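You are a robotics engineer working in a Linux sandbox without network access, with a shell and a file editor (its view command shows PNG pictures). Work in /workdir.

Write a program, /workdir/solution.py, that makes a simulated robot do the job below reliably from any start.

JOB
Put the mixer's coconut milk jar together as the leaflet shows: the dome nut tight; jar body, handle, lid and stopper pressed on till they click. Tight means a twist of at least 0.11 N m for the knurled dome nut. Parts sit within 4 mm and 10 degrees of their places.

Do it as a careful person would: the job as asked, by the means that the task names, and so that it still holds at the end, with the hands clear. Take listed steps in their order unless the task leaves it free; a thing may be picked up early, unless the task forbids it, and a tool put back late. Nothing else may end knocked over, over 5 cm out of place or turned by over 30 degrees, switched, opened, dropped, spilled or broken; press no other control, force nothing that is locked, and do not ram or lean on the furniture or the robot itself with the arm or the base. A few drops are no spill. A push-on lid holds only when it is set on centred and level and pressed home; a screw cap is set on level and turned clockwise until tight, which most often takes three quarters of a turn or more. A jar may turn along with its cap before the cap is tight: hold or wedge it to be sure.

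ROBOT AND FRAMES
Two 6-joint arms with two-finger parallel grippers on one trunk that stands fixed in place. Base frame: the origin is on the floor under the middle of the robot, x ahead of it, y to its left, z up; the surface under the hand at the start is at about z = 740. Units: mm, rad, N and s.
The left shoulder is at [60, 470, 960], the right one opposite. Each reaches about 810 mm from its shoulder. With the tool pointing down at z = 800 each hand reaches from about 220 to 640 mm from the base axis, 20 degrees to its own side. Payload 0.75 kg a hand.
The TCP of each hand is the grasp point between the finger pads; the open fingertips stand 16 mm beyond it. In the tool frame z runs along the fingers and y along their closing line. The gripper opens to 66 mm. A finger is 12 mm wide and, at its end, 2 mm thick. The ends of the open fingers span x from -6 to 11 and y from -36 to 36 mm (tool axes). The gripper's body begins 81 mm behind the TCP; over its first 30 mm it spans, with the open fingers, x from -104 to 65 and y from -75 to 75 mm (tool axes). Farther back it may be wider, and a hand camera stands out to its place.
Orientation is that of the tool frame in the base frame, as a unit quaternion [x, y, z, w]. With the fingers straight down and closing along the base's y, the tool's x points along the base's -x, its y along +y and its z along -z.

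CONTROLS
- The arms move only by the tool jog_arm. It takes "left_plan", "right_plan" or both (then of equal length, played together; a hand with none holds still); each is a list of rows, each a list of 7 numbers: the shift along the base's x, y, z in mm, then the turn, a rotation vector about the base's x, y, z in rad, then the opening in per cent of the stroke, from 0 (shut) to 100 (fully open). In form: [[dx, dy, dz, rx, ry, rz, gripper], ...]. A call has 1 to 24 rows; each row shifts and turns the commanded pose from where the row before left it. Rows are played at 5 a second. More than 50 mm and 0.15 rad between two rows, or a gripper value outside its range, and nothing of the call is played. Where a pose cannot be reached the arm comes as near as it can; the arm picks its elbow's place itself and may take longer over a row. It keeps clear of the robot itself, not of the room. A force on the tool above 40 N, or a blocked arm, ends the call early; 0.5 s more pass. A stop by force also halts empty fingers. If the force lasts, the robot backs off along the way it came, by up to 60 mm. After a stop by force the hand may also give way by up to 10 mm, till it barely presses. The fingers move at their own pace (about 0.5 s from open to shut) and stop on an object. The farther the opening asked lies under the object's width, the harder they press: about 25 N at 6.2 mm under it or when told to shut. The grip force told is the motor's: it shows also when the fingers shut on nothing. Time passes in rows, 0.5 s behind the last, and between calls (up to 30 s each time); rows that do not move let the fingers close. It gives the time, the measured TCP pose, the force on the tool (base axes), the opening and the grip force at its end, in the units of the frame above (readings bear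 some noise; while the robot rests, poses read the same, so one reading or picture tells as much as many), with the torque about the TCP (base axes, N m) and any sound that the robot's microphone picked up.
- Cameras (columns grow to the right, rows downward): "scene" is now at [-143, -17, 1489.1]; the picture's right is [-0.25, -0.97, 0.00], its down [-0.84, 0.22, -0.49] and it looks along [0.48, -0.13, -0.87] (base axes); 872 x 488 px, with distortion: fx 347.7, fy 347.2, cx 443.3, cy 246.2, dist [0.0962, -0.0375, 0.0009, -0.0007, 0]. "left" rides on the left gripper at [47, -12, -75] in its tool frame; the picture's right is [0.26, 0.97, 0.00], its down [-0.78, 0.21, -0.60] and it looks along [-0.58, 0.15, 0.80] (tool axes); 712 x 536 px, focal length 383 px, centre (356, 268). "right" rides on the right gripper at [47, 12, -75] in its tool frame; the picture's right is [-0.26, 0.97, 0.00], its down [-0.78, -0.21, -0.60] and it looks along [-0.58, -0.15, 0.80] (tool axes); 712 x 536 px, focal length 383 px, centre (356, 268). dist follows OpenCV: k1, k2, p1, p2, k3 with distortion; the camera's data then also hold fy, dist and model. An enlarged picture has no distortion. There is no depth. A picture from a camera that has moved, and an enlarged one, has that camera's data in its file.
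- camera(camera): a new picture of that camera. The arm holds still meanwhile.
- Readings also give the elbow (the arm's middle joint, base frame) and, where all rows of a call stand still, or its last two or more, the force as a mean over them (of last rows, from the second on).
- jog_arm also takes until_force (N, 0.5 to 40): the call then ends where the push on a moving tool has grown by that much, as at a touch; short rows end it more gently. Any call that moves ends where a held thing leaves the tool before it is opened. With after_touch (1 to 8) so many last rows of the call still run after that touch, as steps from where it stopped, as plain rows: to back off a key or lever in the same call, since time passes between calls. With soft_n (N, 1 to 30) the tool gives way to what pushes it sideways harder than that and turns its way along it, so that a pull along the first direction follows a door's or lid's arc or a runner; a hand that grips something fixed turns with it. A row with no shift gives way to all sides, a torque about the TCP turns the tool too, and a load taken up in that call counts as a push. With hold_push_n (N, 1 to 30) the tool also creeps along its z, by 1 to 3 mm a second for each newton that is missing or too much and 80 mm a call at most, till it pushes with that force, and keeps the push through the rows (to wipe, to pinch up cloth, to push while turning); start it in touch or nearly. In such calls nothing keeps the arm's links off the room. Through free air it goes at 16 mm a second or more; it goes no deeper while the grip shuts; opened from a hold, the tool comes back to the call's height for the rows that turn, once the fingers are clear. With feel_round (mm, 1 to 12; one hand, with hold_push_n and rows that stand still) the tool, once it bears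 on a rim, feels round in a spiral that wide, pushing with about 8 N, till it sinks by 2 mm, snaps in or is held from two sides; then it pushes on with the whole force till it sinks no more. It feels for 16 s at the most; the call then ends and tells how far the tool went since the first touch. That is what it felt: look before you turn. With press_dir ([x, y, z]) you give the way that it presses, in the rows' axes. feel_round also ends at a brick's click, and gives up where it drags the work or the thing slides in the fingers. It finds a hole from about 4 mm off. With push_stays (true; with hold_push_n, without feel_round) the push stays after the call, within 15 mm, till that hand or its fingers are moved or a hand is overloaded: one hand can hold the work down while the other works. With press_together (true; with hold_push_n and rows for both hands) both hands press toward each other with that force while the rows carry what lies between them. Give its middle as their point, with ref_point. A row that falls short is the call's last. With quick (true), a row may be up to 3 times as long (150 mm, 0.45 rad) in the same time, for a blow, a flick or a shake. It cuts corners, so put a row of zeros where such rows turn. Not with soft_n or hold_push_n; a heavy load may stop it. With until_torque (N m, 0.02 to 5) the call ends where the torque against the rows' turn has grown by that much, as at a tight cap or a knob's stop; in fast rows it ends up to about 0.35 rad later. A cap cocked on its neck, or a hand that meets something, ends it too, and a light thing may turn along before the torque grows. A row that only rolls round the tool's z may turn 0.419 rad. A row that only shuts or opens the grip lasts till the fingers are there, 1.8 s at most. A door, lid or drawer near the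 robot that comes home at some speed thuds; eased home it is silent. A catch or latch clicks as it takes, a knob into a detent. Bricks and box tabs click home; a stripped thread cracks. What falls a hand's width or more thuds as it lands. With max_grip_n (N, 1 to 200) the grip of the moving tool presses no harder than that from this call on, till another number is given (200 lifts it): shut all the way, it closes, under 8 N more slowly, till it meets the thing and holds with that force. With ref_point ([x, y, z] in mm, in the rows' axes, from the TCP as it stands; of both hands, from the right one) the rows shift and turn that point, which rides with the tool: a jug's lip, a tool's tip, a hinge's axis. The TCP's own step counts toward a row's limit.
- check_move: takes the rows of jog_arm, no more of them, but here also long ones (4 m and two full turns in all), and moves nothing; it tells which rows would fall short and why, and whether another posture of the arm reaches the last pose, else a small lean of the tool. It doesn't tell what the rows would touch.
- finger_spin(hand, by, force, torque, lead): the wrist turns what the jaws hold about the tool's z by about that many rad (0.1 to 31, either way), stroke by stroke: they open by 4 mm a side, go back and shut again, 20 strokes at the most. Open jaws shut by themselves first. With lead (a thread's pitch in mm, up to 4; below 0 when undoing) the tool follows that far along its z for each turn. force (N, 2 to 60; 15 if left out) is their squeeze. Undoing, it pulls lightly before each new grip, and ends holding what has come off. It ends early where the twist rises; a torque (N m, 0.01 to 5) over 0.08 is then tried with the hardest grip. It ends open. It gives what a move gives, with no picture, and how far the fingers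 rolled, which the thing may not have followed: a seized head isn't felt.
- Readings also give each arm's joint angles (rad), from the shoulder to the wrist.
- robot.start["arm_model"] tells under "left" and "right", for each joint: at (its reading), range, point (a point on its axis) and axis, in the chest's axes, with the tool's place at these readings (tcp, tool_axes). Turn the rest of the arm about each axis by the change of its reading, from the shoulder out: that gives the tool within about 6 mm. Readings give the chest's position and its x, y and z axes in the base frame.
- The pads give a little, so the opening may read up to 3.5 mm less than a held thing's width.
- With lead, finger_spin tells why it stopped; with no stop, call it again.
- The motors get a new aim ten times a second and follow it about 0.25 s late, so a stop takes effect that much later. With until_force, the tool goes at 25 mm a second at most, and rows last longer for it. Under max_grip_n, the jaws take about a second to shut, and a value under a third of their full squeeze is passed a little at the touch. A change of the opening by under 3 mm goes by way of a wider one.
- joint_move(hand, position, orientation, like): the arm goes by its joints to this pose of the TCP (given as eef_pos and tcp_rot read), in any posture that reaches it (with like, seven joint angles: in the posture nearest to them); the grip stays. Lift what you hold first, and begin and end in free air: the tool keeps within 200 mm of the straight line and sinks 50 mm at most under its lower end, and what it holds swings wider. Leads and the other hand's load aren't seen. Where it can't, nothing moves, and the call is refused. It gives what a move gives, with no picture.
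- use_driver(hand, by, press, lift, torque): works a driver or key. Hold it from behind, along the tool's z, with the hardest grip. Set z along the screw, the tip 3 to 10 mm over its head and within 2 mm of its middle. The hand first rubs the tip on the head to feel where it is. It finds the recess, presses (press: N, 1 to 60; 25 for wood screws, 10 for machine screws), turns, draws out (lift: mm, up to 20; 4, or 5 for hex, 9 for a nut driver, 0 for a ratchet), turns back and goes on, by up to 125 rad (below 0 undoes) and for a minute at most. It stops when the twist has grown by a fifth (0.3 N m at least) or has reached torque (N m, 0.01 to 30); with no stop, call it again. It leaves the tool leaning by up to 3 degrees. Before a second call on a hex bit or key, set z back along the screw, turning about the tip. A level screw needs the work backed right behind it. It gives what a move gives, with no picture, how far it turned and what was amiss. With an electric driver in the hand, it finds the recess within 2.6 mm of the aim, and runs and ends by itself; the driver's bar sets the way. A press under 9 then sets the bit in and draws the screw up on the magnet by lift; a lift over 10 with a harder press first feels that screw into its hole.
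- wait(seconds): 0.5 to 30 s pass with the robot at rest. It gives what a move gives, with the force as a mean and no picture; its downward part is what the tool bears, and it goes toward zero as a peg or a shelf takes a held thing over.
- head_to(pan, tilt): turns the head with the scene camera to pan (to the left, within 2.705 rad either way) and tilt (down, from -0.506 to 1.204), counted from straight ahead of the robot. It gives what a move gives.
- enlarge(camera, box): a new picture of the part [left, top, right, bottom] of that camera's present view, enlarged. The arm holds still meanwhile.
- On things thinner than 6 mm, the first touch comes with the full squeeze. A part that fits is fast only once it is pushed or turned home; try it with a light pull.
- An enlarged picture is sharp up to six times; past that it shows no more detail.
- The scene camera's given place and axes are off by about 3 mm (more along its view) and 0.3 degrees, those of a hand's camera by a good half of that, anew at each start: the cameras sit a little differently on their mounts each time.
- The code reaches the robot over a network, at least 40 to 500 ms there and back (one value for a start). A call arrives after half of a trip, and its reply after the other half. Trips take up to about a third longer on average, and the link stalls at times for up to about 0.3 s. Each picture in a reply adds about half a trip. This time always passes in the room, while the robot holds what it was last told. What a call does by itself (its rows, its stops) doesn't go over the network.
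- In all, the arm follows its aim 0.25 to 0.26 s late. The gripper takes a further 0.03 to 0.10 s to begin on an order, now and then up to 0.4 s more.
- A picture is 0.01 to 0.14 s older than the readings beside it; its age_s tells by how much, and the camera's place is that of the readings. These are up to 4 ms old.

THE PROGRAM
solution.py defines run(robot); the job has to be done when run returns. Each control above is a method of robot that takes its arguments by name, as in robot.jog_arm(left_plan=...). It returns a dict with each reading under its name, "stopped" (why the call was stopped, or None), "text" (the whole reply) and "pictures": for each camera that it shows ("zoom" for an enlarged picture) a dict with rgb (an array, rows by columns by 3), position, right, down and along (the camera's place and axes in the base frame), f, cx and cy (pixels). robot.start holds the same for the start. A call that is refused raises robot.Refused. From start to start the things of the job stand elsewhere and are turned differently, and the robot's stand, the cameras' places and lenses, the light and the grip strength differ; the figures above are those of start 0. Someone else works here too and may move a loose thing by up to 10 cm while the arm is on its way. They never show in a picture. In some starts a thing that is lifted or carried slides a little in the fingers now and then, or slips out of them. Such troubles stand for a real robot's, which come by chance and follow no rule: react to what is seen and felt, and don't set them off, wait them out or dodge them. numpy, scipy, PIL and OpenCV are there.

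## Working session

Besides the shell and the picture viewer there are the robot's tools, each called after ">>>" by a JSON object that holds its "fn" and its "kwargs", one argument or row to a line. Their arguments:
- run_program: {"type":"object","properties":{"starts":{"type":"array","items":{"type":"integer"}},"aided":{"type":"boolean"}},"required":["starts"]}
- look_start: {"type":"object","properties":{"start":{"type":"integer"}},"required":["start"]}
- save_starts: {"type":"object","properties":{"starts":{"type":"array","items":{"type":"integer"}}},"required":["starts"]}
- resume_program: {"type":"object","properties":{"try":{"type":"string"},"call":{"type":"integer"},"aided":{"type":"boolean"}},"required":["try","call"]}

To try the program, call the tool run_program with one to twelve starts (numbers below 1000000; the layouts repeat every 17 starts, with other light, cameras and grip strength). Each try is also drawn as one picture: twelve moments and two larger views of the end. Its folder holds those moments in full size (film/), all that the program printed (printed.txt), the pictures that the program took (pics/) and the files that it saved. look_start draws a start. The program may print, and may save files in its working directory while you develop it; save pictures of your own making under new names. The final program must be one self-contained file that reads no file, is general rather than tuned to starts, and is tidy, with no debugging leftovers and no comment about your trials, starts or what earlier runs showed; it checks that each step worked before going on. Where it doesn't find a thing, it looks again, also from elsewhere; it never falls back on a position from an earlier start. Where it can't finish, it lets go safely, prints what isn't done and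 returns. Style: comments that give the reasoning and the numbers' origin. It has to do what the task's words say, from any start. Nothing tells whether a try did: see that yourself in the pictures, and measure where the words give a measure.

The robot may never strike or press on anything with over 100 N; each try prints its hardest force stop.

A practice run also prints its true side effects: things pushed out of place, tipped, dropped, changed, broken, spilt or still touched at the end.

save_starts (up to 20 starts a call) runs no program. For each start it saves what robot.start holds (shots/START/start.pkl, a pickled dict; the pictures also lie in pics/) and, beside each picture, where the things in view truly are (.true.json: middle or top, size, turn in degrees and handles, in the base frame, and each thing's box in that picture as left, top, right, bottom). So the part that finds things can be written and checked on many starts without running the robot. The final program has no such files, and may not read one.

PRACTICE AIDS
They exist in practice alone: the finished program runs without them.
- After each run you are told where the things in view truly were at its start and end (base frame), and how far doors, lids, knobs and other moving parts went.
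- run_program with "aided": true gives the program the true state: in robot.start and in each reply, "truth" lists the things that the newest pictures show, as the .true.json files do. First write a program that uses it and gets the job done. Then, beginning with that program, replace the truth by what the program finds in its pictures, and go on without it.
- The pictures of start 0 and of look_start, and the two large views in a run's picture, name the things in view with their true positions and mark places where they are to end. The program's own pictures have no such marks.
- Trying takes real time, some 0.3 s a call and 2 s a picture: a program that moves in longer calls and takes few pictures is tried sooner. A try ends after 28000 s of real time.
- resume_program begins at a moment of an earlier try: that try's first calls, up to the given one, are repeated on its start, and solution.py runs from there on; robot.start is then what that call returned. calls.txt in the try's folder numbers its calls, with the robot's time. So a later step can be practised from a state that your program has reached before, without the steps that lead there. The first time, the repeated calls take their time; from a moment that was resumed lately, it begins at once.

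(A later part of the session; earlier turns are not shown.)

View /tmp/m.png

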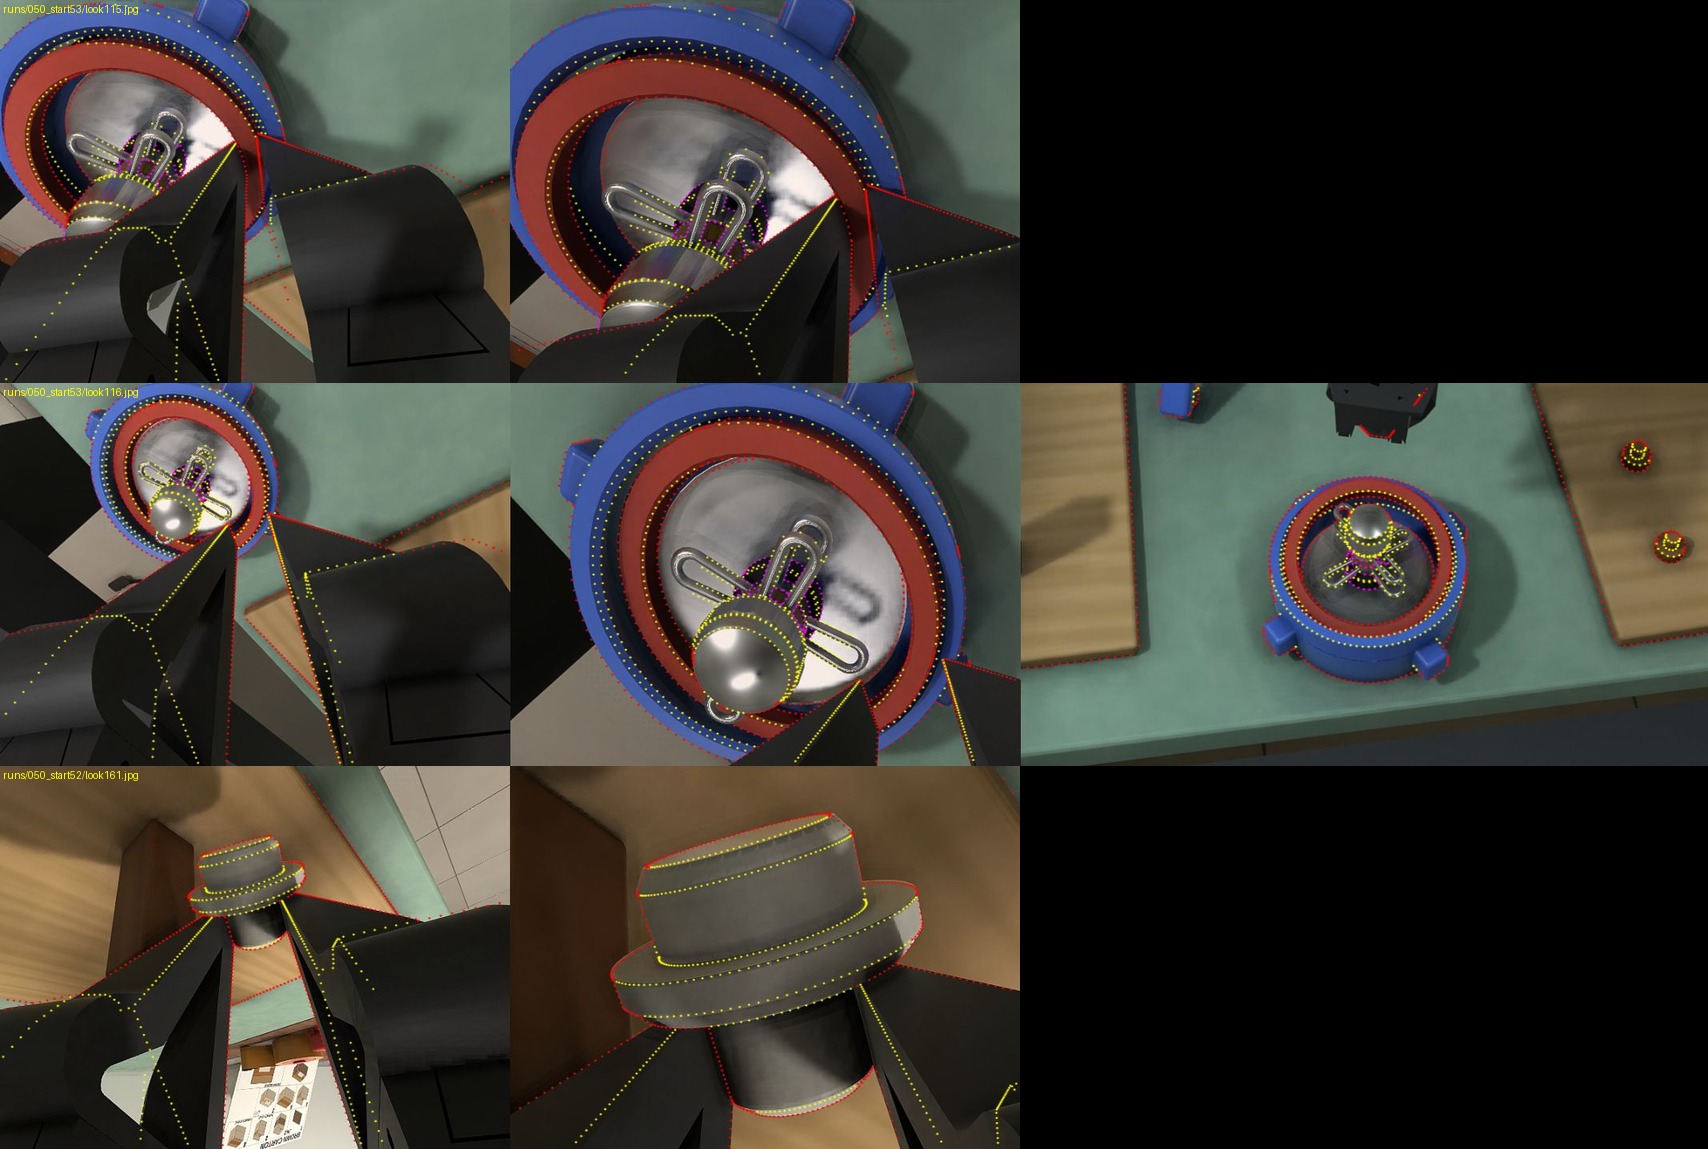

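```bash
cd /workdir/dev; wc -l s*.py; cat s80_job.py
```

```text
   115 s10_geom.py
   164 s20_solids.py
    82 s30_kin.py
   265 s40_vision.py
   103 s42_parts.py
   284 s45_scene.py
   181 s50_arm.py
    87 s55_link.py
   394 s60_plan.py
   328 s70_work.py
   356 s80_job.py
    62 sfit.py
     2 sub.py
     5 sv.py
  2428 total


# ---------------------------------------------------------------------------
# The job, in the leaflet's order.
# ---------------------------------------------------------------------------
class Step:
    """One part to be fitted: its point tip goes to the point at on the part it sits on.

    catches are the heights over that seat where it may catch on something, each
    with the play it has there; it is let go at the height stop. It fits in so
    many ways round (0: in any). touch is where the fingertips press it home or
    turn it, and how far apart they stand to begin with.
    """

    def __init__(self, name, on, at, catches, ways=0, stop=-1.5, touch=None, tip=(0, 0, 0)):
        self.name, self.on, self.catches, self.ways, self.stop, self.touch = name, on, catches, ways, stop, touch
        self.at, self.tip = np.array(at, float), np.array(tip, float)


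def on_spindle(name, height, ways=0):
    """The spindle's stud ends 78 mm over the foot's base and its square shank at 66.3 mm; a square hole takes it 3 mm lower."""
    return Step(name, "foot", (0, 0, height), [(78 - height, 1.4), ((63.3 if ways else 66.3) - height, 1.0)], ways)


STEPS = (
    on_spindle("bush", 33.5), on_spindle("four-armed beater", 42.6, 4), on_spindle("spacer", 50.8), on_spindle("two-armed beater", 59, 4),
    # The nut's thread takes 6 mm over its seat.
    Step("nut", "foot", (0, 0, 67), [(11, 1.0)], stop=3.5, touch=((0, 0, 6), 39)),
    # No finger fits between the gasket and the foot's wall, 16 mm high: it is let go just inside the wall and sinks home.
    Step("gasket", "foot", (0, 0, 30), [(17.5, 1.2)], stop=13),
    Step("sleeve", "foot", (0, 0, 30.8), [(34, 3.0), (7.2, 1.4)]),
    Step("body", "foot", (0, 0, 38), [(91, 3.0), (8, 1.4)], ways=4, stop=0.5),
    Step("handle", "body", (70.4, 0, 67.8), [(17.9, 0.6)], ways=1, stop=2, touch=((7, 0, 86), 0), tip=(6, 0, 54.5)),
    Step("lid", "body", (0, 0, 96.3), [(8.7, 1.4)], stop=1, touch=((0, 0, 30), 31)),
    Step("stopper", "lid", (0, 0, 19.6), [(10.4, 1.0)], stop=1, touch=((0, 0, 32), 0)),
)
NUT, BODY, HANDLE, STOPPER, CLICKING = STEPS[4], STEPS[7], STEPS[8], STEPS[10], STEPS[7:]
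# A part is in its seat within so many mm, and near enough to be pressed or turned home within so many.
SEATED, NEARLY = 3.5, 7.0
# The job asks for 0.11 N m; the rest covers the reading's noise.
TIGHT = 0.14
# Where to aim next, in units of the play, when a part catches.
PECKS = ((0, 0), (0, 0), (1, 0), (-1, 0), (0, 1), (0, -1), (1.4, 1.4), (-1.4, -1.4), (1.4, -1.4), (-1.4, 1.4))


class Job(Handler):
    def __init__(self, robot):
        super().__init__(robot)
        self.foot, self.site, self.done = self.scene["foot"], np.zeros(3), []
        # For each step that has got so far, the seat that its part was brought to, in the foot's frame.
        self.brought = {}
        # How many catches had been heard when the present step began.
        self.heard_before = 0
        # How many strokes the nut has been given.
        self.strokes = 0

    def seat(self, step, yaw=None):
        """A part's pose when fitted, turned by yaw from the part it sits on; by default as near as may be to its present turn."""
        base = self.scene[step.on].world()
        if yaw is None:
            yaw = yaw_of(self.scene[step.name].world()) - yaw_of(base)
            yaw -= wrap(yaw, 2 * np.pi / step.ways) if step.ways else 0
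        R = rot(EZ * (yaw_of(base) + yaw))
        return pose(apply(base, step.at) - R @ step.tip, R)

    def goals(self, step):
        """The poses in which a hand may let go of a part."""
        ways = step.ways or 24
        return [shifted(self.seat(step, 2 * np.pi * k / ways), EZ * (step.stop + 1.5)) for k in range(ways)]

    def offset(self, step):
        """Where a part's tip is, from its seat."""
        return apply(self.scene[step.name].world(), step.tip) - apply(self.scene[step.on].world(), step.at)

    def site_foot(self):
        """The nut needs an upright hand over the foot, and the other hand has to reach it, too. Move it if it stands ill."""
        scene, foot = self.scene, self.foot
        if foot.pose is None:
            self.inspect(foot)
        group, here = scene.group(foot), foot.world()
        unsteady = self.holding() or here[2, 2] < np.cos(2 * DEG) or here[0, 3] < scene.edge + 55
        # The foot wanders by up to 30 mm as the nut is turned.
        if norm(here[:3, 3] - self.site) < 40 and not unsteady:
            return
        sites, spare = free_sites(scene, 66, 60, group)
        sites = np.vstack([sites, here[:3, 3]])
        spare = np.r_[spare, np.linalg.norm(Room(scene, group).points[:, :2] - here[:2, 3], axis=1).min() - 66]
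        right, left = (np.linalg.norm((sites - shoulder(side))[:, :2], axis=1) for side in (1, -1))
        # An upright hand works well up to 540 mm from its shoulder, and a leaning one up to 680 mm.
        costs = left + 2 * np.maximum(left - 680, 0) + 5 * np.maximum(right - 540, 0) + 2 * np.maximum(25 - spare, 0)
        # Handle and stopper are taken when the jar stands tall: its radius and half a hand's width come to 140 mm.
        for name, room, weight in (("leaflet", 150, 5), ("handle", 140, 2), ("stopper", 120, 1)):
            if scene[name].pose is not None:
                costs += weight * np.maximum(room - cKDTree(scene[name].cloud()[:, :2]).query(sites[:, :2])[0], 0)
        costs[-1] += 1000 * unsteady - 45
        if costs.argmin() < len(sites) - 1:
            site = sites[costs.argmin()]
            self.set_down(self.fetch(foot, lambda: [pose(site, R) for R in turns(EZ, np.arange(24) * 15 * DEG)], fitting=False))
        self.inspect(foot)
        self.site = foot.pose[:3, 3]

    def body_turn_costs(self):
        """The body may sit four ways round: what each would cost when the handle is to go on."""
        body, handle = self.scene["body"], self.scene["handle"]
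        saved, costs = (body.pose, body.rides_with), []
        for seat in self.goals(BODY):
            body.pose, body.rides_with = seat, None
            # Behind the body's wall the socket is hidden from the head.
            costs.append(12 * max(seat[:2, 0] @ unit((seat[:3, 3] - HEAD)[:2]) - 0.3, 0))
            try:
                costs[-1] += Planner(self.scene, self.arms, handle).plan(self.goals(HANDLE))[1]
            except Setback:
                costs[-1] += 60
        body.pose, body.rides_with = saved
        return np.array(costs) - min(costs)

    def watch(self, arm, step):
        """Look at the held part and where it is to go; tells its height over its seat."""
        shares = self.check_hold(arm)
        if step in (BODY, HANDLE) and self.scene.find_turn(self.scene["body"], self.pictures[::2], self.hands(), 15):
            shares = self.check_hold(arm)
        self.expect(shares, self.scene[step.on])
        return self.offset(step)[2]

    def insert(self, arm, step):
        """Lower the held part past each place where it may catch. If it does, lift it and aim again."""
        part = self.scene[step.name]

        def tool_at(height, aside=(0, 0)):
            # A beater that catches may also be turned amiss.
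            turn = 8 * DEG * (aside[0] + aside[1]) * ("beater" in step.name)
            return self.tool_for(arm, moved(self.seat(step), np.array([*aside, height, 0, 0, turn])))

        height = self.watch(arm, step)
        for catch, play in step.catches:
            for number, peck in enumerate(PECKS):
                if number or height > catch + 9:
                    arm.line(tool_at(catch + 6), pace=12)
                    height = self.watch(arm, step)
                for _ in range(2):
                    tip, goal = apply(inv(arm.tool) @ part.world(), step.tip), tool_at(height, play * np.array(peck))
                    if norm((apply(goal, tip) - apply(arm.tool, tip))[:2]) < 0.5 * play:
                        break
                    self.aim(arm, goal, tip, 0.4 * play)
                    height = self.watch(arm, step)
                arm.line(tool_at(max(catch - 7, step.stop), play * np.array(peck)), pace=3, free=False)
                height = self.watch(arm, step)
                if height < catch - 2.5:
                    break
            else:
                raise Setback("the %s catches on its way down" % step.name)
        if height > step.stop + 1.5:
            arm.line(tool_at(step.stop), pace=5, free=False)

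    def press_home(self, arm, heard):
        """Bear down harder and harder till more than so many catches have been heard to take, or to give. They take at 4 to 15 N."""
        # The body's rim and the handle lie outside the base they stand on, and a push straight
        # down would tip them. It leans towards the jar's axis by 1 in 5; at 1 in 4 the jar slides.
        inward = (self.foot.world()[:3, 3] - apply(arm.tool, PAD)) * [1, 1, 0]
        way, force = inward / max(5 * norm(inward), 250) - EZ, 0
        while force < 24 and len(self.link.catches) == heard:
            force += 4
            arm.press(way, force - 4, force)
        arm.press(way, force, 1)

    def hover(self, step):
        """Bring a hand's fingertips level over the spot where they work on a part; gives the arm, and its pose for each height over that."""
        part, (spot, opening) = self.scene[step.name], step.touch
        arm, q = upright_over(self.scene, self.arms, apply(part.world(), spot) + EZ * 25, opening)
        arm.opening, R = opening, forward(arm.side, q)[:3, :3]

        def above(height):
            return pose(apply(part.world(), spot) + EZ * height - R @ PAD, R)

        self.travel(arm, raised(arm.side, q, 30))
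        self.expect(self.look(arm, close=part, head=True), part)
        arm.line(above(18 if step is NUT else 12))
        return arm, above

    def push_home(self, step):
        """Press a part home with the fingertips alone, since a grip can pry it loose again; gives the arm that did it."""
        arm, above = self.hover(step)
        self.expect(self.look(arm), self.scene[step.name])
        self.aim(arm, above(12), PAD, 1.0)
        heard = len(self.link.catches)
        arm.line(above(0), pace=4, free=False)
        self.press_home(arm, heard)
        self.back_off(arm)
        return arm

    def tighten(self, arm):
        """Run the nut down, nearly a turn with each grip, till the twist has risen."""
        foot, (spot, opening), idle = self.foot, NUT.touch, []
        pad = np.array([0.5, 0, PAD[2]])
        for _ in range(12):
            if arm.hold is None:
                # With open fingers the twist that is read is the wrist's own friction.
                idle.append(arm.roll(-2.9 * arm.side, -2.7 * arm.side))
                self.expect(self.look(arm, seek=foot), foot)
                R = turn_between(arm.tool[:3, 2], -EZ) @ arm.tool[:3, :3]
                self.aim(arm, pose(apply(foot.world(), NUT.at + spot) - R @ pad, R), pad, 1.0)
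                arm.grip(0)
            else:
                self.attach(NUT, 5)
                arm.hold, self.scene["nut"].spread = None, spread((0.3, 0.3, 1), 0.5)
            # The first 4 strokes cannot reach the seat. After them, bearing down keeps the foot from turning along too soon.
            self.strokes += 1
            before = apply(arm.tool, pad)
            twist = arm.roll(2.8 * arm.side, force=3 if self.strokes <= 4 else np.clip(2 * self.strokes - 4, 10, 18))
            foot.pose = shifted(foot.pose, (apply(arm.tool, pad) - before) * [1, 1, 0])
            arm.follow([arm.q], free=False)
            arm.grip(opening)
            if self.strokes > 4 and idle and twist - np.median(idle) > TIGHT:
                self.back_off(arm)
                # Once the nut is tight, the foot turns along.
                self.look(arm, close=foot, seek=foot, head=True)
                self.scene.find_turn(foot, self.pictures, self.hands())
                return
            # Fingers that have slid down the nut would sweep the beater round on their way back.
            sunk = apply(foot.world(), NUT.at + spot)[2] - apply(arm.tool, pad)[2]
            if sunk > 2:
                arm.line(shifted(arm.tool, EZ * (sunk + 3)), pace=5, free=False)
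        raise Setback("the nut does not come tight")

    def attach(self, step, height=0.0):
        """Take a part to be so high over the seat that it was brought to."""
        part = self.scene[step.name]
        part.pose, part.rides_with, part.spread = shifted(self.brought[step], EZ * height), self.foot, spread(0.7, 1)

    def misfit(self, arm, step):
        """Look for a part in its seat, and where it may have caught over it. Tells how many mm it is off; inf if it is not on the jar."""
        part = self.scene[step.name]
        before = None if part.pose is None else part.world()
        self.attach(step)
        part.spread = spread((1.5, 1.5, 4), 4)
        share = self.look(arm, close=part, head=True).get(part, (0, 0))[0]
        if share < part.least_share + 0.2:
            starts = [shifted(self.brought[step], EZ * height) @ pose(R=rot(EZ * turn * DEG))
                      for height in [5] + [catch for catch, _ in step.catches] for turn in ((0, -20, 20) if step.ways == 4 else (0,))]
            if self.reconsider(part, starts, self.pictures[::2]):
                share = self.look(arm, close=part, head=True).get(part, (0, 0))[0]
        if share < 0.7 * part.least_share:
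            part.pose, part.rides_with = before, None
            return np.inf
        part.spread = spread(0.7, 1)
        # The tilt is counted so that 7 degrees weigh as much as 3.5 mm.
        return max(norm(self.offset(step)), 0.5 * angle_between(part.world()[:3, 2], EZ) / DEG)

    def clicked(self, step):
        catches = self.link.catches
        return step in CLICKING and (sum(catches) > 0 if step is BODY else 1 in catches[self.heard_before:])

    def put_on(self, step, seen):
        """Fetch a part and lower it into its seat; gives the arm that did it."""
        part = self.scene[step.name]
        if seen:
            part.ride_with(None)
        costs = self.body_turn_costs() if step is BODY else 0.0
        arm = self.fetch(part, lambda: self.goals(step), costs, seen=seen).arm
        self.brought[step] = inv(self.foot.world()) @ self.seat(step)
        self.insert(arm, step)
        self.brought[step] = inv(self.foot.world()) @ self.seat(step)
        if step is BODY and not self.clicked(step):
            self.press_home(arm, len(self.link.catches))
        if step is NUT:
            self.strokes = 0
        else:
            self.let_go(arm)
        return arm

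    def fit_part(self, step):
        # An earlier try may have left the part on the jar.
        left_on, misfit = step in self.brought and not self.holding(), np.inf
        if left_on or self.foot.pose is None:
            arm = self.inspect(self.foot)
            misfit = self.misfit(arm, step) if left_on else np.inf
        # What has clicked must stay, and so must the nut on its thread: to take it again would lift the whole jar.
        if self.clicked(step) and left_on:
            self.attach(step)
        elif misfit > (NEARLY if step.touch else SEATED) or step is BODY:
            arm = self.put_on(step, np.isfinite(misfit))
        elif step is NUT:
            arm, _ = self.hover(step)
        if step is NUT:
            self.tighten(arm)
        elif step.touch:
            if not self.clicked(step) and self.misfit(arm, step) > NEARLY:
                raise Setback("the %s is not in its seat" % step.name)
            self.attach(step, 0 if self.clicked(step) else 2)
            # A catch lower down that has come loose is pressed home again along with this one.
            for _ in range(3):
                if sum(self.link.catches) <= CLICKING.index(step):
                    arm = self.push_home(step)
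        if self.misfit(arm, step) > SEATED:
            if not self.clicked(step):
                raise Setback("the %s is not in its seat" % step.name)
            self.attach(step)
        if step in CLICKING and not self.clicked(step):
            raise Setback("the %s does not click home" % step.name)

    def recover(self):
        """A part that has clicked home is not to be lifted again."""
        for arm, step in ((arm, step) for arm in self.arms for step in self.brought):
            if arm.hold is not None and arm.hold.part.name == step.name and self.clicked(step):
                self.let_go(arm)
        super().recover()

    def attempt(self, action, *arguments):
        """Carry out an action; after a setback, see anew what lies where and try again, up to five times."""
        for number in range(6):
            try:
                if number:
                    self.recover()
                # A grip that has failed twice is given up for a fresh look and a new one.
                if number in (2, 4):
                    self.empty_hands()
                return action(*arguments)
            except (Setback, np.linalg.LinAlgError) as setback:
                print(setback)
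        raise Setback("too many setbacks")

    def work(self):
        self.attempt(self.survey)
        for step in STEPS:
            # Till the gasket is in, the foot can be taken by its wall.
            if len(self.done) <= 5:
                self.attempt(self.site_foot)
            self.heard_before = len(self.link.catches)
            self.attempt(self.fit_part, step)
            self.done.append(step)
        # A push on the stopper reaches every catch but the handle's.
        for step in (STOPPER, HANDLE):
            if sum(self.link.catches) < len(CLICKING):
                self.attempt(self.push_home, step)

    def withdraw(self):
        """Set down whatever a hand still holds, and take both hands away."""
        self.empty_hands()
        for arm in self.arms:
            self.park(arm)


def run(robot):
    job = Job(robot)
    for stage in (job.work, lambda: job.attempt(job.withdraw)):
        try:
            stage()
        except Setback as setback:
            print("Giving up:", setback)
    missing = [step.name for step in STEPS if step not in job.done]
    if missing:
        print("Not done: these parts are not fitted:", ", ".join(missing))
    elif sum(job.link.catches) < len(CLICKING):
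        print("Not done: a catch has come loose and does not take again.")
    else:
        print("The jar is put together.")
```

```bash
cd /workdir/dev; cat s70_work.py
```

```text
# ---------------------------------------------------------------------------
# Handling: look, take, carry, set down.
# ---------------------------------------------------------------------------
# The stretch of table on which the things may lie, and the head's pan and tilt that show it.
WORK_AREA = np.array([(x, y, z) for x in (200, 730) for y in (-700, 460) for z in (TABLE_Z, TABLE_Z + 120)])
HEAD_PAN, HEAD_TILT = -0.13, 0.85


def swivel(camera, picture, shift):
    """Turn a camera so that what it should see moves by shift pixels."""
    camera.pose = camera.pose @ pose(R=rot(np.array([shift[1], -shift[0], 0]) / picture.f))


def place(things, poses):
    for thing, T in zip(things, poses):
        thing.pose = T


def ball(centre, radius):
    return centre + radius * np.vstack([np.eye(3), -np.eye(3)])


class Handler:
    def __init__(self, robot):
        self.link, self.scene = Link(robot), Scene()
        self.arms = self.link.arms
        self.link.turn_head(HEAD_PAN, HEAD_TILT)

    # ----- looking

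    def holding(self):
        return any(arm.hold for arm in self.arms)

    def hands(self):
        return [thing for arm in self.arms for thing in arm.solids()]

    def align_head(self, picture):
        """The hands' pictures have the last word on where things are: fit the head's own place to them."""
        head, hiding = self.link.head, self.scene.known() + self.hands()
        fixed = [part for part in self.scene.known() if isinstance(part.carriers()[-1], Part) and part.name != "leaflet"]
        if fixed:
            swivel(head, picture, best_shift(picture, fixed, hiding, 0.012 * picture.f)[0])
            fit([picture], fixed, hiding, {head: (head.pose, spread(4, 0.1))}, (8, 5, 3))

    def survey(self):
        """With both hands out of the way, find out from the head what lies where."""
        for arm in self.arms:
            self.park(arm)
        picture = self.link.mosaic(WORK_AREA, (3, 2))
        self.align_head(picture)
        self.scene.survey(picture)

    def look(self, arm, close=None, seek=None, head=False):
        """Fit the hand's pose and all things in view to its camera's picture; tells how well each agrees.

        close is a part to enlarge as well (with head, also from there); seek one that may be 14 mm off.
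        """
        scene, camera = self.scene, arm.camera
        pictures = [self.link.picture(arm)]
        if close is not None:
            pictures.append(self.link.close_up(arm, close.centre() + 1.25 * (close.cloud() - close.centre())))
        wide, prior = pictures[0], arm.camera_prior()
        things, hiding = scene.known(), scene.known() + self.hands()
        variances = np.diag(prior[1])
        doubt = 2.2 * wide.f * np.sqrt(variances[3:].max() + variances[:3].max() / 200 ** 2)
        if doubt > 14:
            swivel(camera, wide, best_shift(wide, [t for t in things if camera not in t.carriers()], hiding, min(doubt, 60))[0])
        counts = np.bincount(Edges(wide, things, hiding).owner, minlength=len(things))
        if head:
            pictures.append(self.link.close_up(None, ball(close.centre(), close.radius + 30)))
            self.align_head(pictures[-1])
            counts += np.bincount(Edges(pictures[-1], things, hiding).owner, minlength=len(things))
        things = [thing for thing, count in zip(things, counts) if count > 3 or thing is seek]
        priors = {c: (c.pose, c.spread) for thing in things for c in thing.carriers() if isinstance(c, Part)}
        priors[camera] = prior
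        shares, spreads = fit([wide], things, hiding, priors, (30, 20, 12, 7, 4, 3) if doubt > 14 else (14, 8, 4, 3))
        if seek is not None:
            middle = seek.centre()
            shift, _ = best_shift(wide, scene.group(seek), hiding, 14 * wide.f / norm(middle - camera.pose[:3, 3]))
            found = shifted(seek.world(), wide.point_at(wide.pixel_of(middle) + shift, middle[2]) - middle)
            self.reconsider(seek, [seek.pose @ inv(seek.world()) @ found], pictures, 0.03)
            priors[seek] = (seek.pose, seek.spread)
        starts = [camera.pose]
        if head:
            priors[self.link.head] = (self.link.head.pose, spread(2, 0.05))
            starts += self.sight_hand(arm, pictures[-1], spreads[camera] + 0.2 * prior[1]) if arm.hold else []
        if seek is not None or close is not None:
            before, results = [thing.pose for thing in priors], []
            for start in starts:
                place(priors, before)
                camera.pose = start
                shares, spreads = fit(pictures, things, hiding, priors, (16, 10, 6, 4, 3) if head else (8, 5, 3))
                results.append((overall(shares), shares, spreads, [thing.pose for thing in priors]))
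            _, shares, spreads, poses = max(results, key=lambda result: result[0])
            place(priors, poses)
        arm.learn(prior, spreads[camera])
        self.pictures = pictures
        return shares

    def sight_hand(self, arm, picture, covariance):
        """A large part in hand hides much from the hand's camera. Lists that camera's pose as the head has it, if that is far off."""
        things, hiding = arm.fingers + [arm.hold.part], self.scene.known() + self.hands()
        pad, head = apply(arm.tool, PAD), picture.camera.pose
        scale = picture.f / norm(pad - head[:3, 3])
        (_, near_merit), (shift, merit) = (best_shift(picture, things, hiding, reach * scale) for reach in (2, 18))
        H = head[:3, :2].T @ lever(pad - arm.camera.pose[:3, 3])[:3]
        step = covariance @ H.T @ np.linalg.solve(H @ covariance @ H.T, shift / scale)
        return [moved(arm.camera.pose, step)] if merit > 1.2 * near_merit else []

    def reconsider(self, part, starts, pictures, lead=0.12):
        """Fit a part from its pose and from some others; tells whether one of those agreed better by lead, and was taken."""
        results = []
        for part.pose in [part.pose] + starts:
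            shares, _ = fit(pictures, self.scene.group(part), self.scene.known() + self.hands(),
                            {part: (part.pose, part.spread)}, (14, 8, 4, 3))
            results.append((overall(shares) + lead * (not results), part.pose))
        part.pose = max(results, key=lambda result: result[0])[1]
        return part.pose is not results[0][1]

    @staticmethod
    def expect(shares, part):
        """Raise a setback if enough of a part should show, and does not."""
        share, count = shares.get(part, (1, 0))
        if count > 12 and share < 0.7 * part.least_share:
            raise Setback("the %s is not where it was" % part.name)

    def colours(self, picture, wide, without):
        colours = Colours(picture, wide)
        for thing in self.scene.known() + self.hands():
            if without not in thing.carriers():
                colours.explain(thing)
        return colours

    def view(self, target, distance, without=()):
        """Bring an empty hand's camera to bear on a point; gives that arm."""
        arm, q = viewpoint(self.scene, [arm for arm in self.arms if arm.hold is None], target, distance, without)
        arm.opening = STROKE
        self.travel(arm, q)
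        self.look(arm)
        return arm

    def inspect(self, part):
        """From the head alone it is hard to tell how a part lies: judge that anew, from close by as well. Gives the arm that looked."""
        if part.pose is None:
            self.hunt(part)
        spot = part.centre()
        arm = self.view(spot, 165 + part.radius, self.scene.group(part))
        around = ball(spot, 1.2 * part.radius + 18)
        wide, near, far = self.link.picture(arm), self.link.close_up(arm, around), self.link.close_up(None, around)
        self.align_head(far)
        self.scene.search(part, self.colours(near, wide, part), far, self.hands())
        if part.pose is None:
            part.refuted.append(spot)
            raise Setback("the %s is not where it was" % part.name)
        part.refuted = []
        return arm

    def hunt(self, part):
        """The head cannot see a part: look for it with the hands' cameras, all over the table."""
        for y, x in ((y, x) for y in (-120, 80, -320, 260, -520) for x in (540, 340)):
            try:
                wide = self.link.picture(self.view(np.array([x, y, TABLE_Z]), 330))
            except Setback:
                continue
            self.scene.search(part, self.colours(wide, None, part), hands=self.hands())
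            if part.pose is not None:
                return
        part.refuted = []
        raise Setback("the %s is nowhere to be seen" % part.name)

    # ----- moving

    def park(self, arm):
        """Take a hand out of the other's way and out of the head camera's view."""
        goal = inverse(arm.side, pose([340, -490 * arm.side - 30, 1060], TOOL_DOWN))
        if np.abs(arm.q - goal)[:3].max() > 0.1:
            arm.follow(plan_route(self.scene, arm, goal))

    def travel(self, arm, goal):
        for other in self.arms:
            if other is not arm:
                self.park(other)
        arm.follow(plan_route(self.scene, arm, goal))

    @staticmethod
    def aim(arm, goal, point, tolerance):
        """Bring a point of the tool frame to within tolerance mm of its place, seen from above."""
        for _ in range(4):
            here = apply(arm.tool, point)
            miss, turn = apply(goal, point) - here, rotvec(inv(arm.tool) @ goal)
            if norm(miss[:2]) > 3.5 or abs(miss[2]) > 2.5 or norm(turn[:2]) > 2.5 * DEG:
                arm.line(goal)
            elif norm(miss[:2]) > tolerance or abs(turn[2]) > 1.5 * DEG:
                arm.nudge(here, miss, turn[2])
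            else:
                break

    def take(self, move):
        """Take a part from where it lies, or from the other hand."""
        arm, part = move.arm, move.part
        giver = next((other for other in self.arms if other.hold), None)

        def above(height):
            return backed(part.world() @ move.grip, height)

        arm.opening = move.opening
        if giver:
            self.check_hold(giver)
            # Each hand's pose has an error of its own.
            part.spread = spread(5, 4)
            arm.follow(plan_route(self.scene, arm, arm.joints_for(above(85))))
        else:
            part.pose = move.start
            self.travel(arm, facing(arm.side, raised(arm.side, arm.joints_for(above(40)), 70), part.centre()))
        self.expect(self.look(arm, close=part, seek=part), part)
        arm.line(above(30))
        self.expect(self.look(arm), part)
        self.aim(arm, above(30), PAD, 1.5)
        arm.line(above(0), pace=12)
        self.expect(self.look(arm), part)
        self.aim(arm, above(0), PAD, 0.8)
        arm.grip(0)
        # The pads give, and the body's flaring wall reads wider than it is.
        if not max(move.width - 4, 0.7) < arm.width < move.width + 5:
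            arm.grip(move.opening)
            self.back_off(arm)
            raise Setback("the fingers missed the " + part.name)
        taken_from, pad = part.world(), apply(inv(arm.mount), PAD)
        part.ride_with(arm.camera)
        # It may slide a little in the pads, and swivel about them.
        from_pad, gripped = lever(part.pose[:3, 3] - pad), part.pose
        part.spread, arm.hold = from_pad @ spread(1.5, 2.5) @ from_pad.T, move
        if giver:
            giver.hold = None
            giver.grip(giver.width + 18)
            giver.line(backed(giver.tool, 70), pace=15)
        else:
            arm.line(shifted(arm.tool, EZ * move.lift), pace=15)
        self.check_hold(arm)
        # A part that has lost a third of its bite would not stay in the fingers on the way.
        if not giver and arm.mount[2, :3] @ (apply(part.pose @ inv(gripped), pad) - pad) > 5.5:
            arm.line(self.tool_for(arm, taken_from), pace=6, free=False)
            self.let_go(arm)
            raise Setback("the %s slid in the fingers" % part.name)

    def check_hold(self, arm):
        """Measure how a part sits in the fingers; if it has slid, try its likely new places."""
        part = arm.hold.part
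        # The hand's own camera sees too little of these to tell their tilt, and they hide from it what is below.
        before, head = part.pose, part.name in ("sleeve", "body", "handle", "lid")
        shares = self.look(arm, close=part, head=head)
        if shares.get(part, (0, 0))[0] < part.least_share + 0.2:
            pad = inv(arm.mount) @ pose(PAD)
            slides = [pose((x, 0, z), rot(EY * turn * DEG)) for x in (-5, 0, 5) for z in (-5, 0, 5) for turn in (-12, 0, 12)]
            slides += [pose(R=rot(heading(way) * 6 * DEG)) for way in np.arange(6) * 60 * DEG]
            if self.reconsider(part, [pad @ slide @ inv(pad) @ before for slide in slides], self.pictures[::2], 0.07):
                shares = self.look(arm, close=part, head=head)
        self.expect(shares, part)
        return shares

    @staticmethod
    def tool_for(arm, goal):
        """The tool pose that puts the held part at the goal pose."""
        return goal @ inv(arm.hold.part.world()) @ arm.tool

    def let_go(self, arm):
        """Ease off any push, open the fingers a little and draw them back."""
        move = arm.hold
        arm.follow([arm.q], free=False)
        move.part.ride_with(None)
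        arm.hold = None
        arm.grip(move.release)
        self.back_off(arm)

    @staticmethod
    def back_off(arm):
        arm.line(backed(arm.tool, 30), pace=15)
        arm.follow(arm.swing(arm.q, raised(arm.side, arm.q, 40)))

    def carry(self, move):
        move.arm.hold = move
        self.travel(move.arm, move.arm.joints_for(self.tool_for(move.arm, shifted(move.goal, EZ * move.drop))))

    def empty_hands(self):
        for arm in self.arms:
            if arm.hold is not None:
                self.carry(Planner(self.scene, self.arms, arm.hold.part).way_down())
                self.set_down(arm.hold)

    def set_down(self, move):
        arm, part = move.arm, move.part
        self.check_hold(arm)
        arm.line(self.tool_for(arm, shifted(move.goal, -EZ * 1.5)), pace=6, free=False)
        self.let_go(arm)
        self.scene.settle(part, arm.camera.pose[:3, 3])

    def fetch(self, part, goals, goal_costs=0.0, fitting=True, seen=False):
        """Get a part in hand and over one of the goals, setting it down for a new grip where need be; gives the last Move."""
        for _ in range(7):
            if not (seen or self.holding() or self.scene.is_pegged(part)):
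                self.inspect(part)
            moves, seen = Planner(self.scene, self.arms, part).plan(goals(), goal_costs, fitting)[0], False
            for move in moves:
                if move.arm.hold is None:
                    self.take(move)
                self.carry(move)
                if move.final:
                    return move
                if not move.in_air:
                    self.set_down(move)
                    break
        raise Setback("the %s will not lie so that a hand can take it" % part.name)

    def recover(self):
        """After a setback: get the hands clear, then see anew what lies where."""
        for arm in self.arms:
            if arm.hold is not None and arm.width < max(arm.hold.width - 6, 0.7):
                arm.hold.part.pose = arm.hold.part.rides_with = arm.hold = None
            if arm.hold is not None:
                part = arm.hold.part
                rise = Room(self.scene, self.scene.group(part)).rise_to_clear(part.cloud()) + 15
                if rise > 5:
                    arm.line(shifted(arm.tool, EZ * rise), pace=10)
            elif min(Room(self.scene).clearance(arm.tool, hand_shape(arm.width))) < 18:
                if arm.opening < arm.width - 1:
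                    arm.grip(min(arm.width + 12, STROKE))
                self.back_off(arm)
        self.survey()
```

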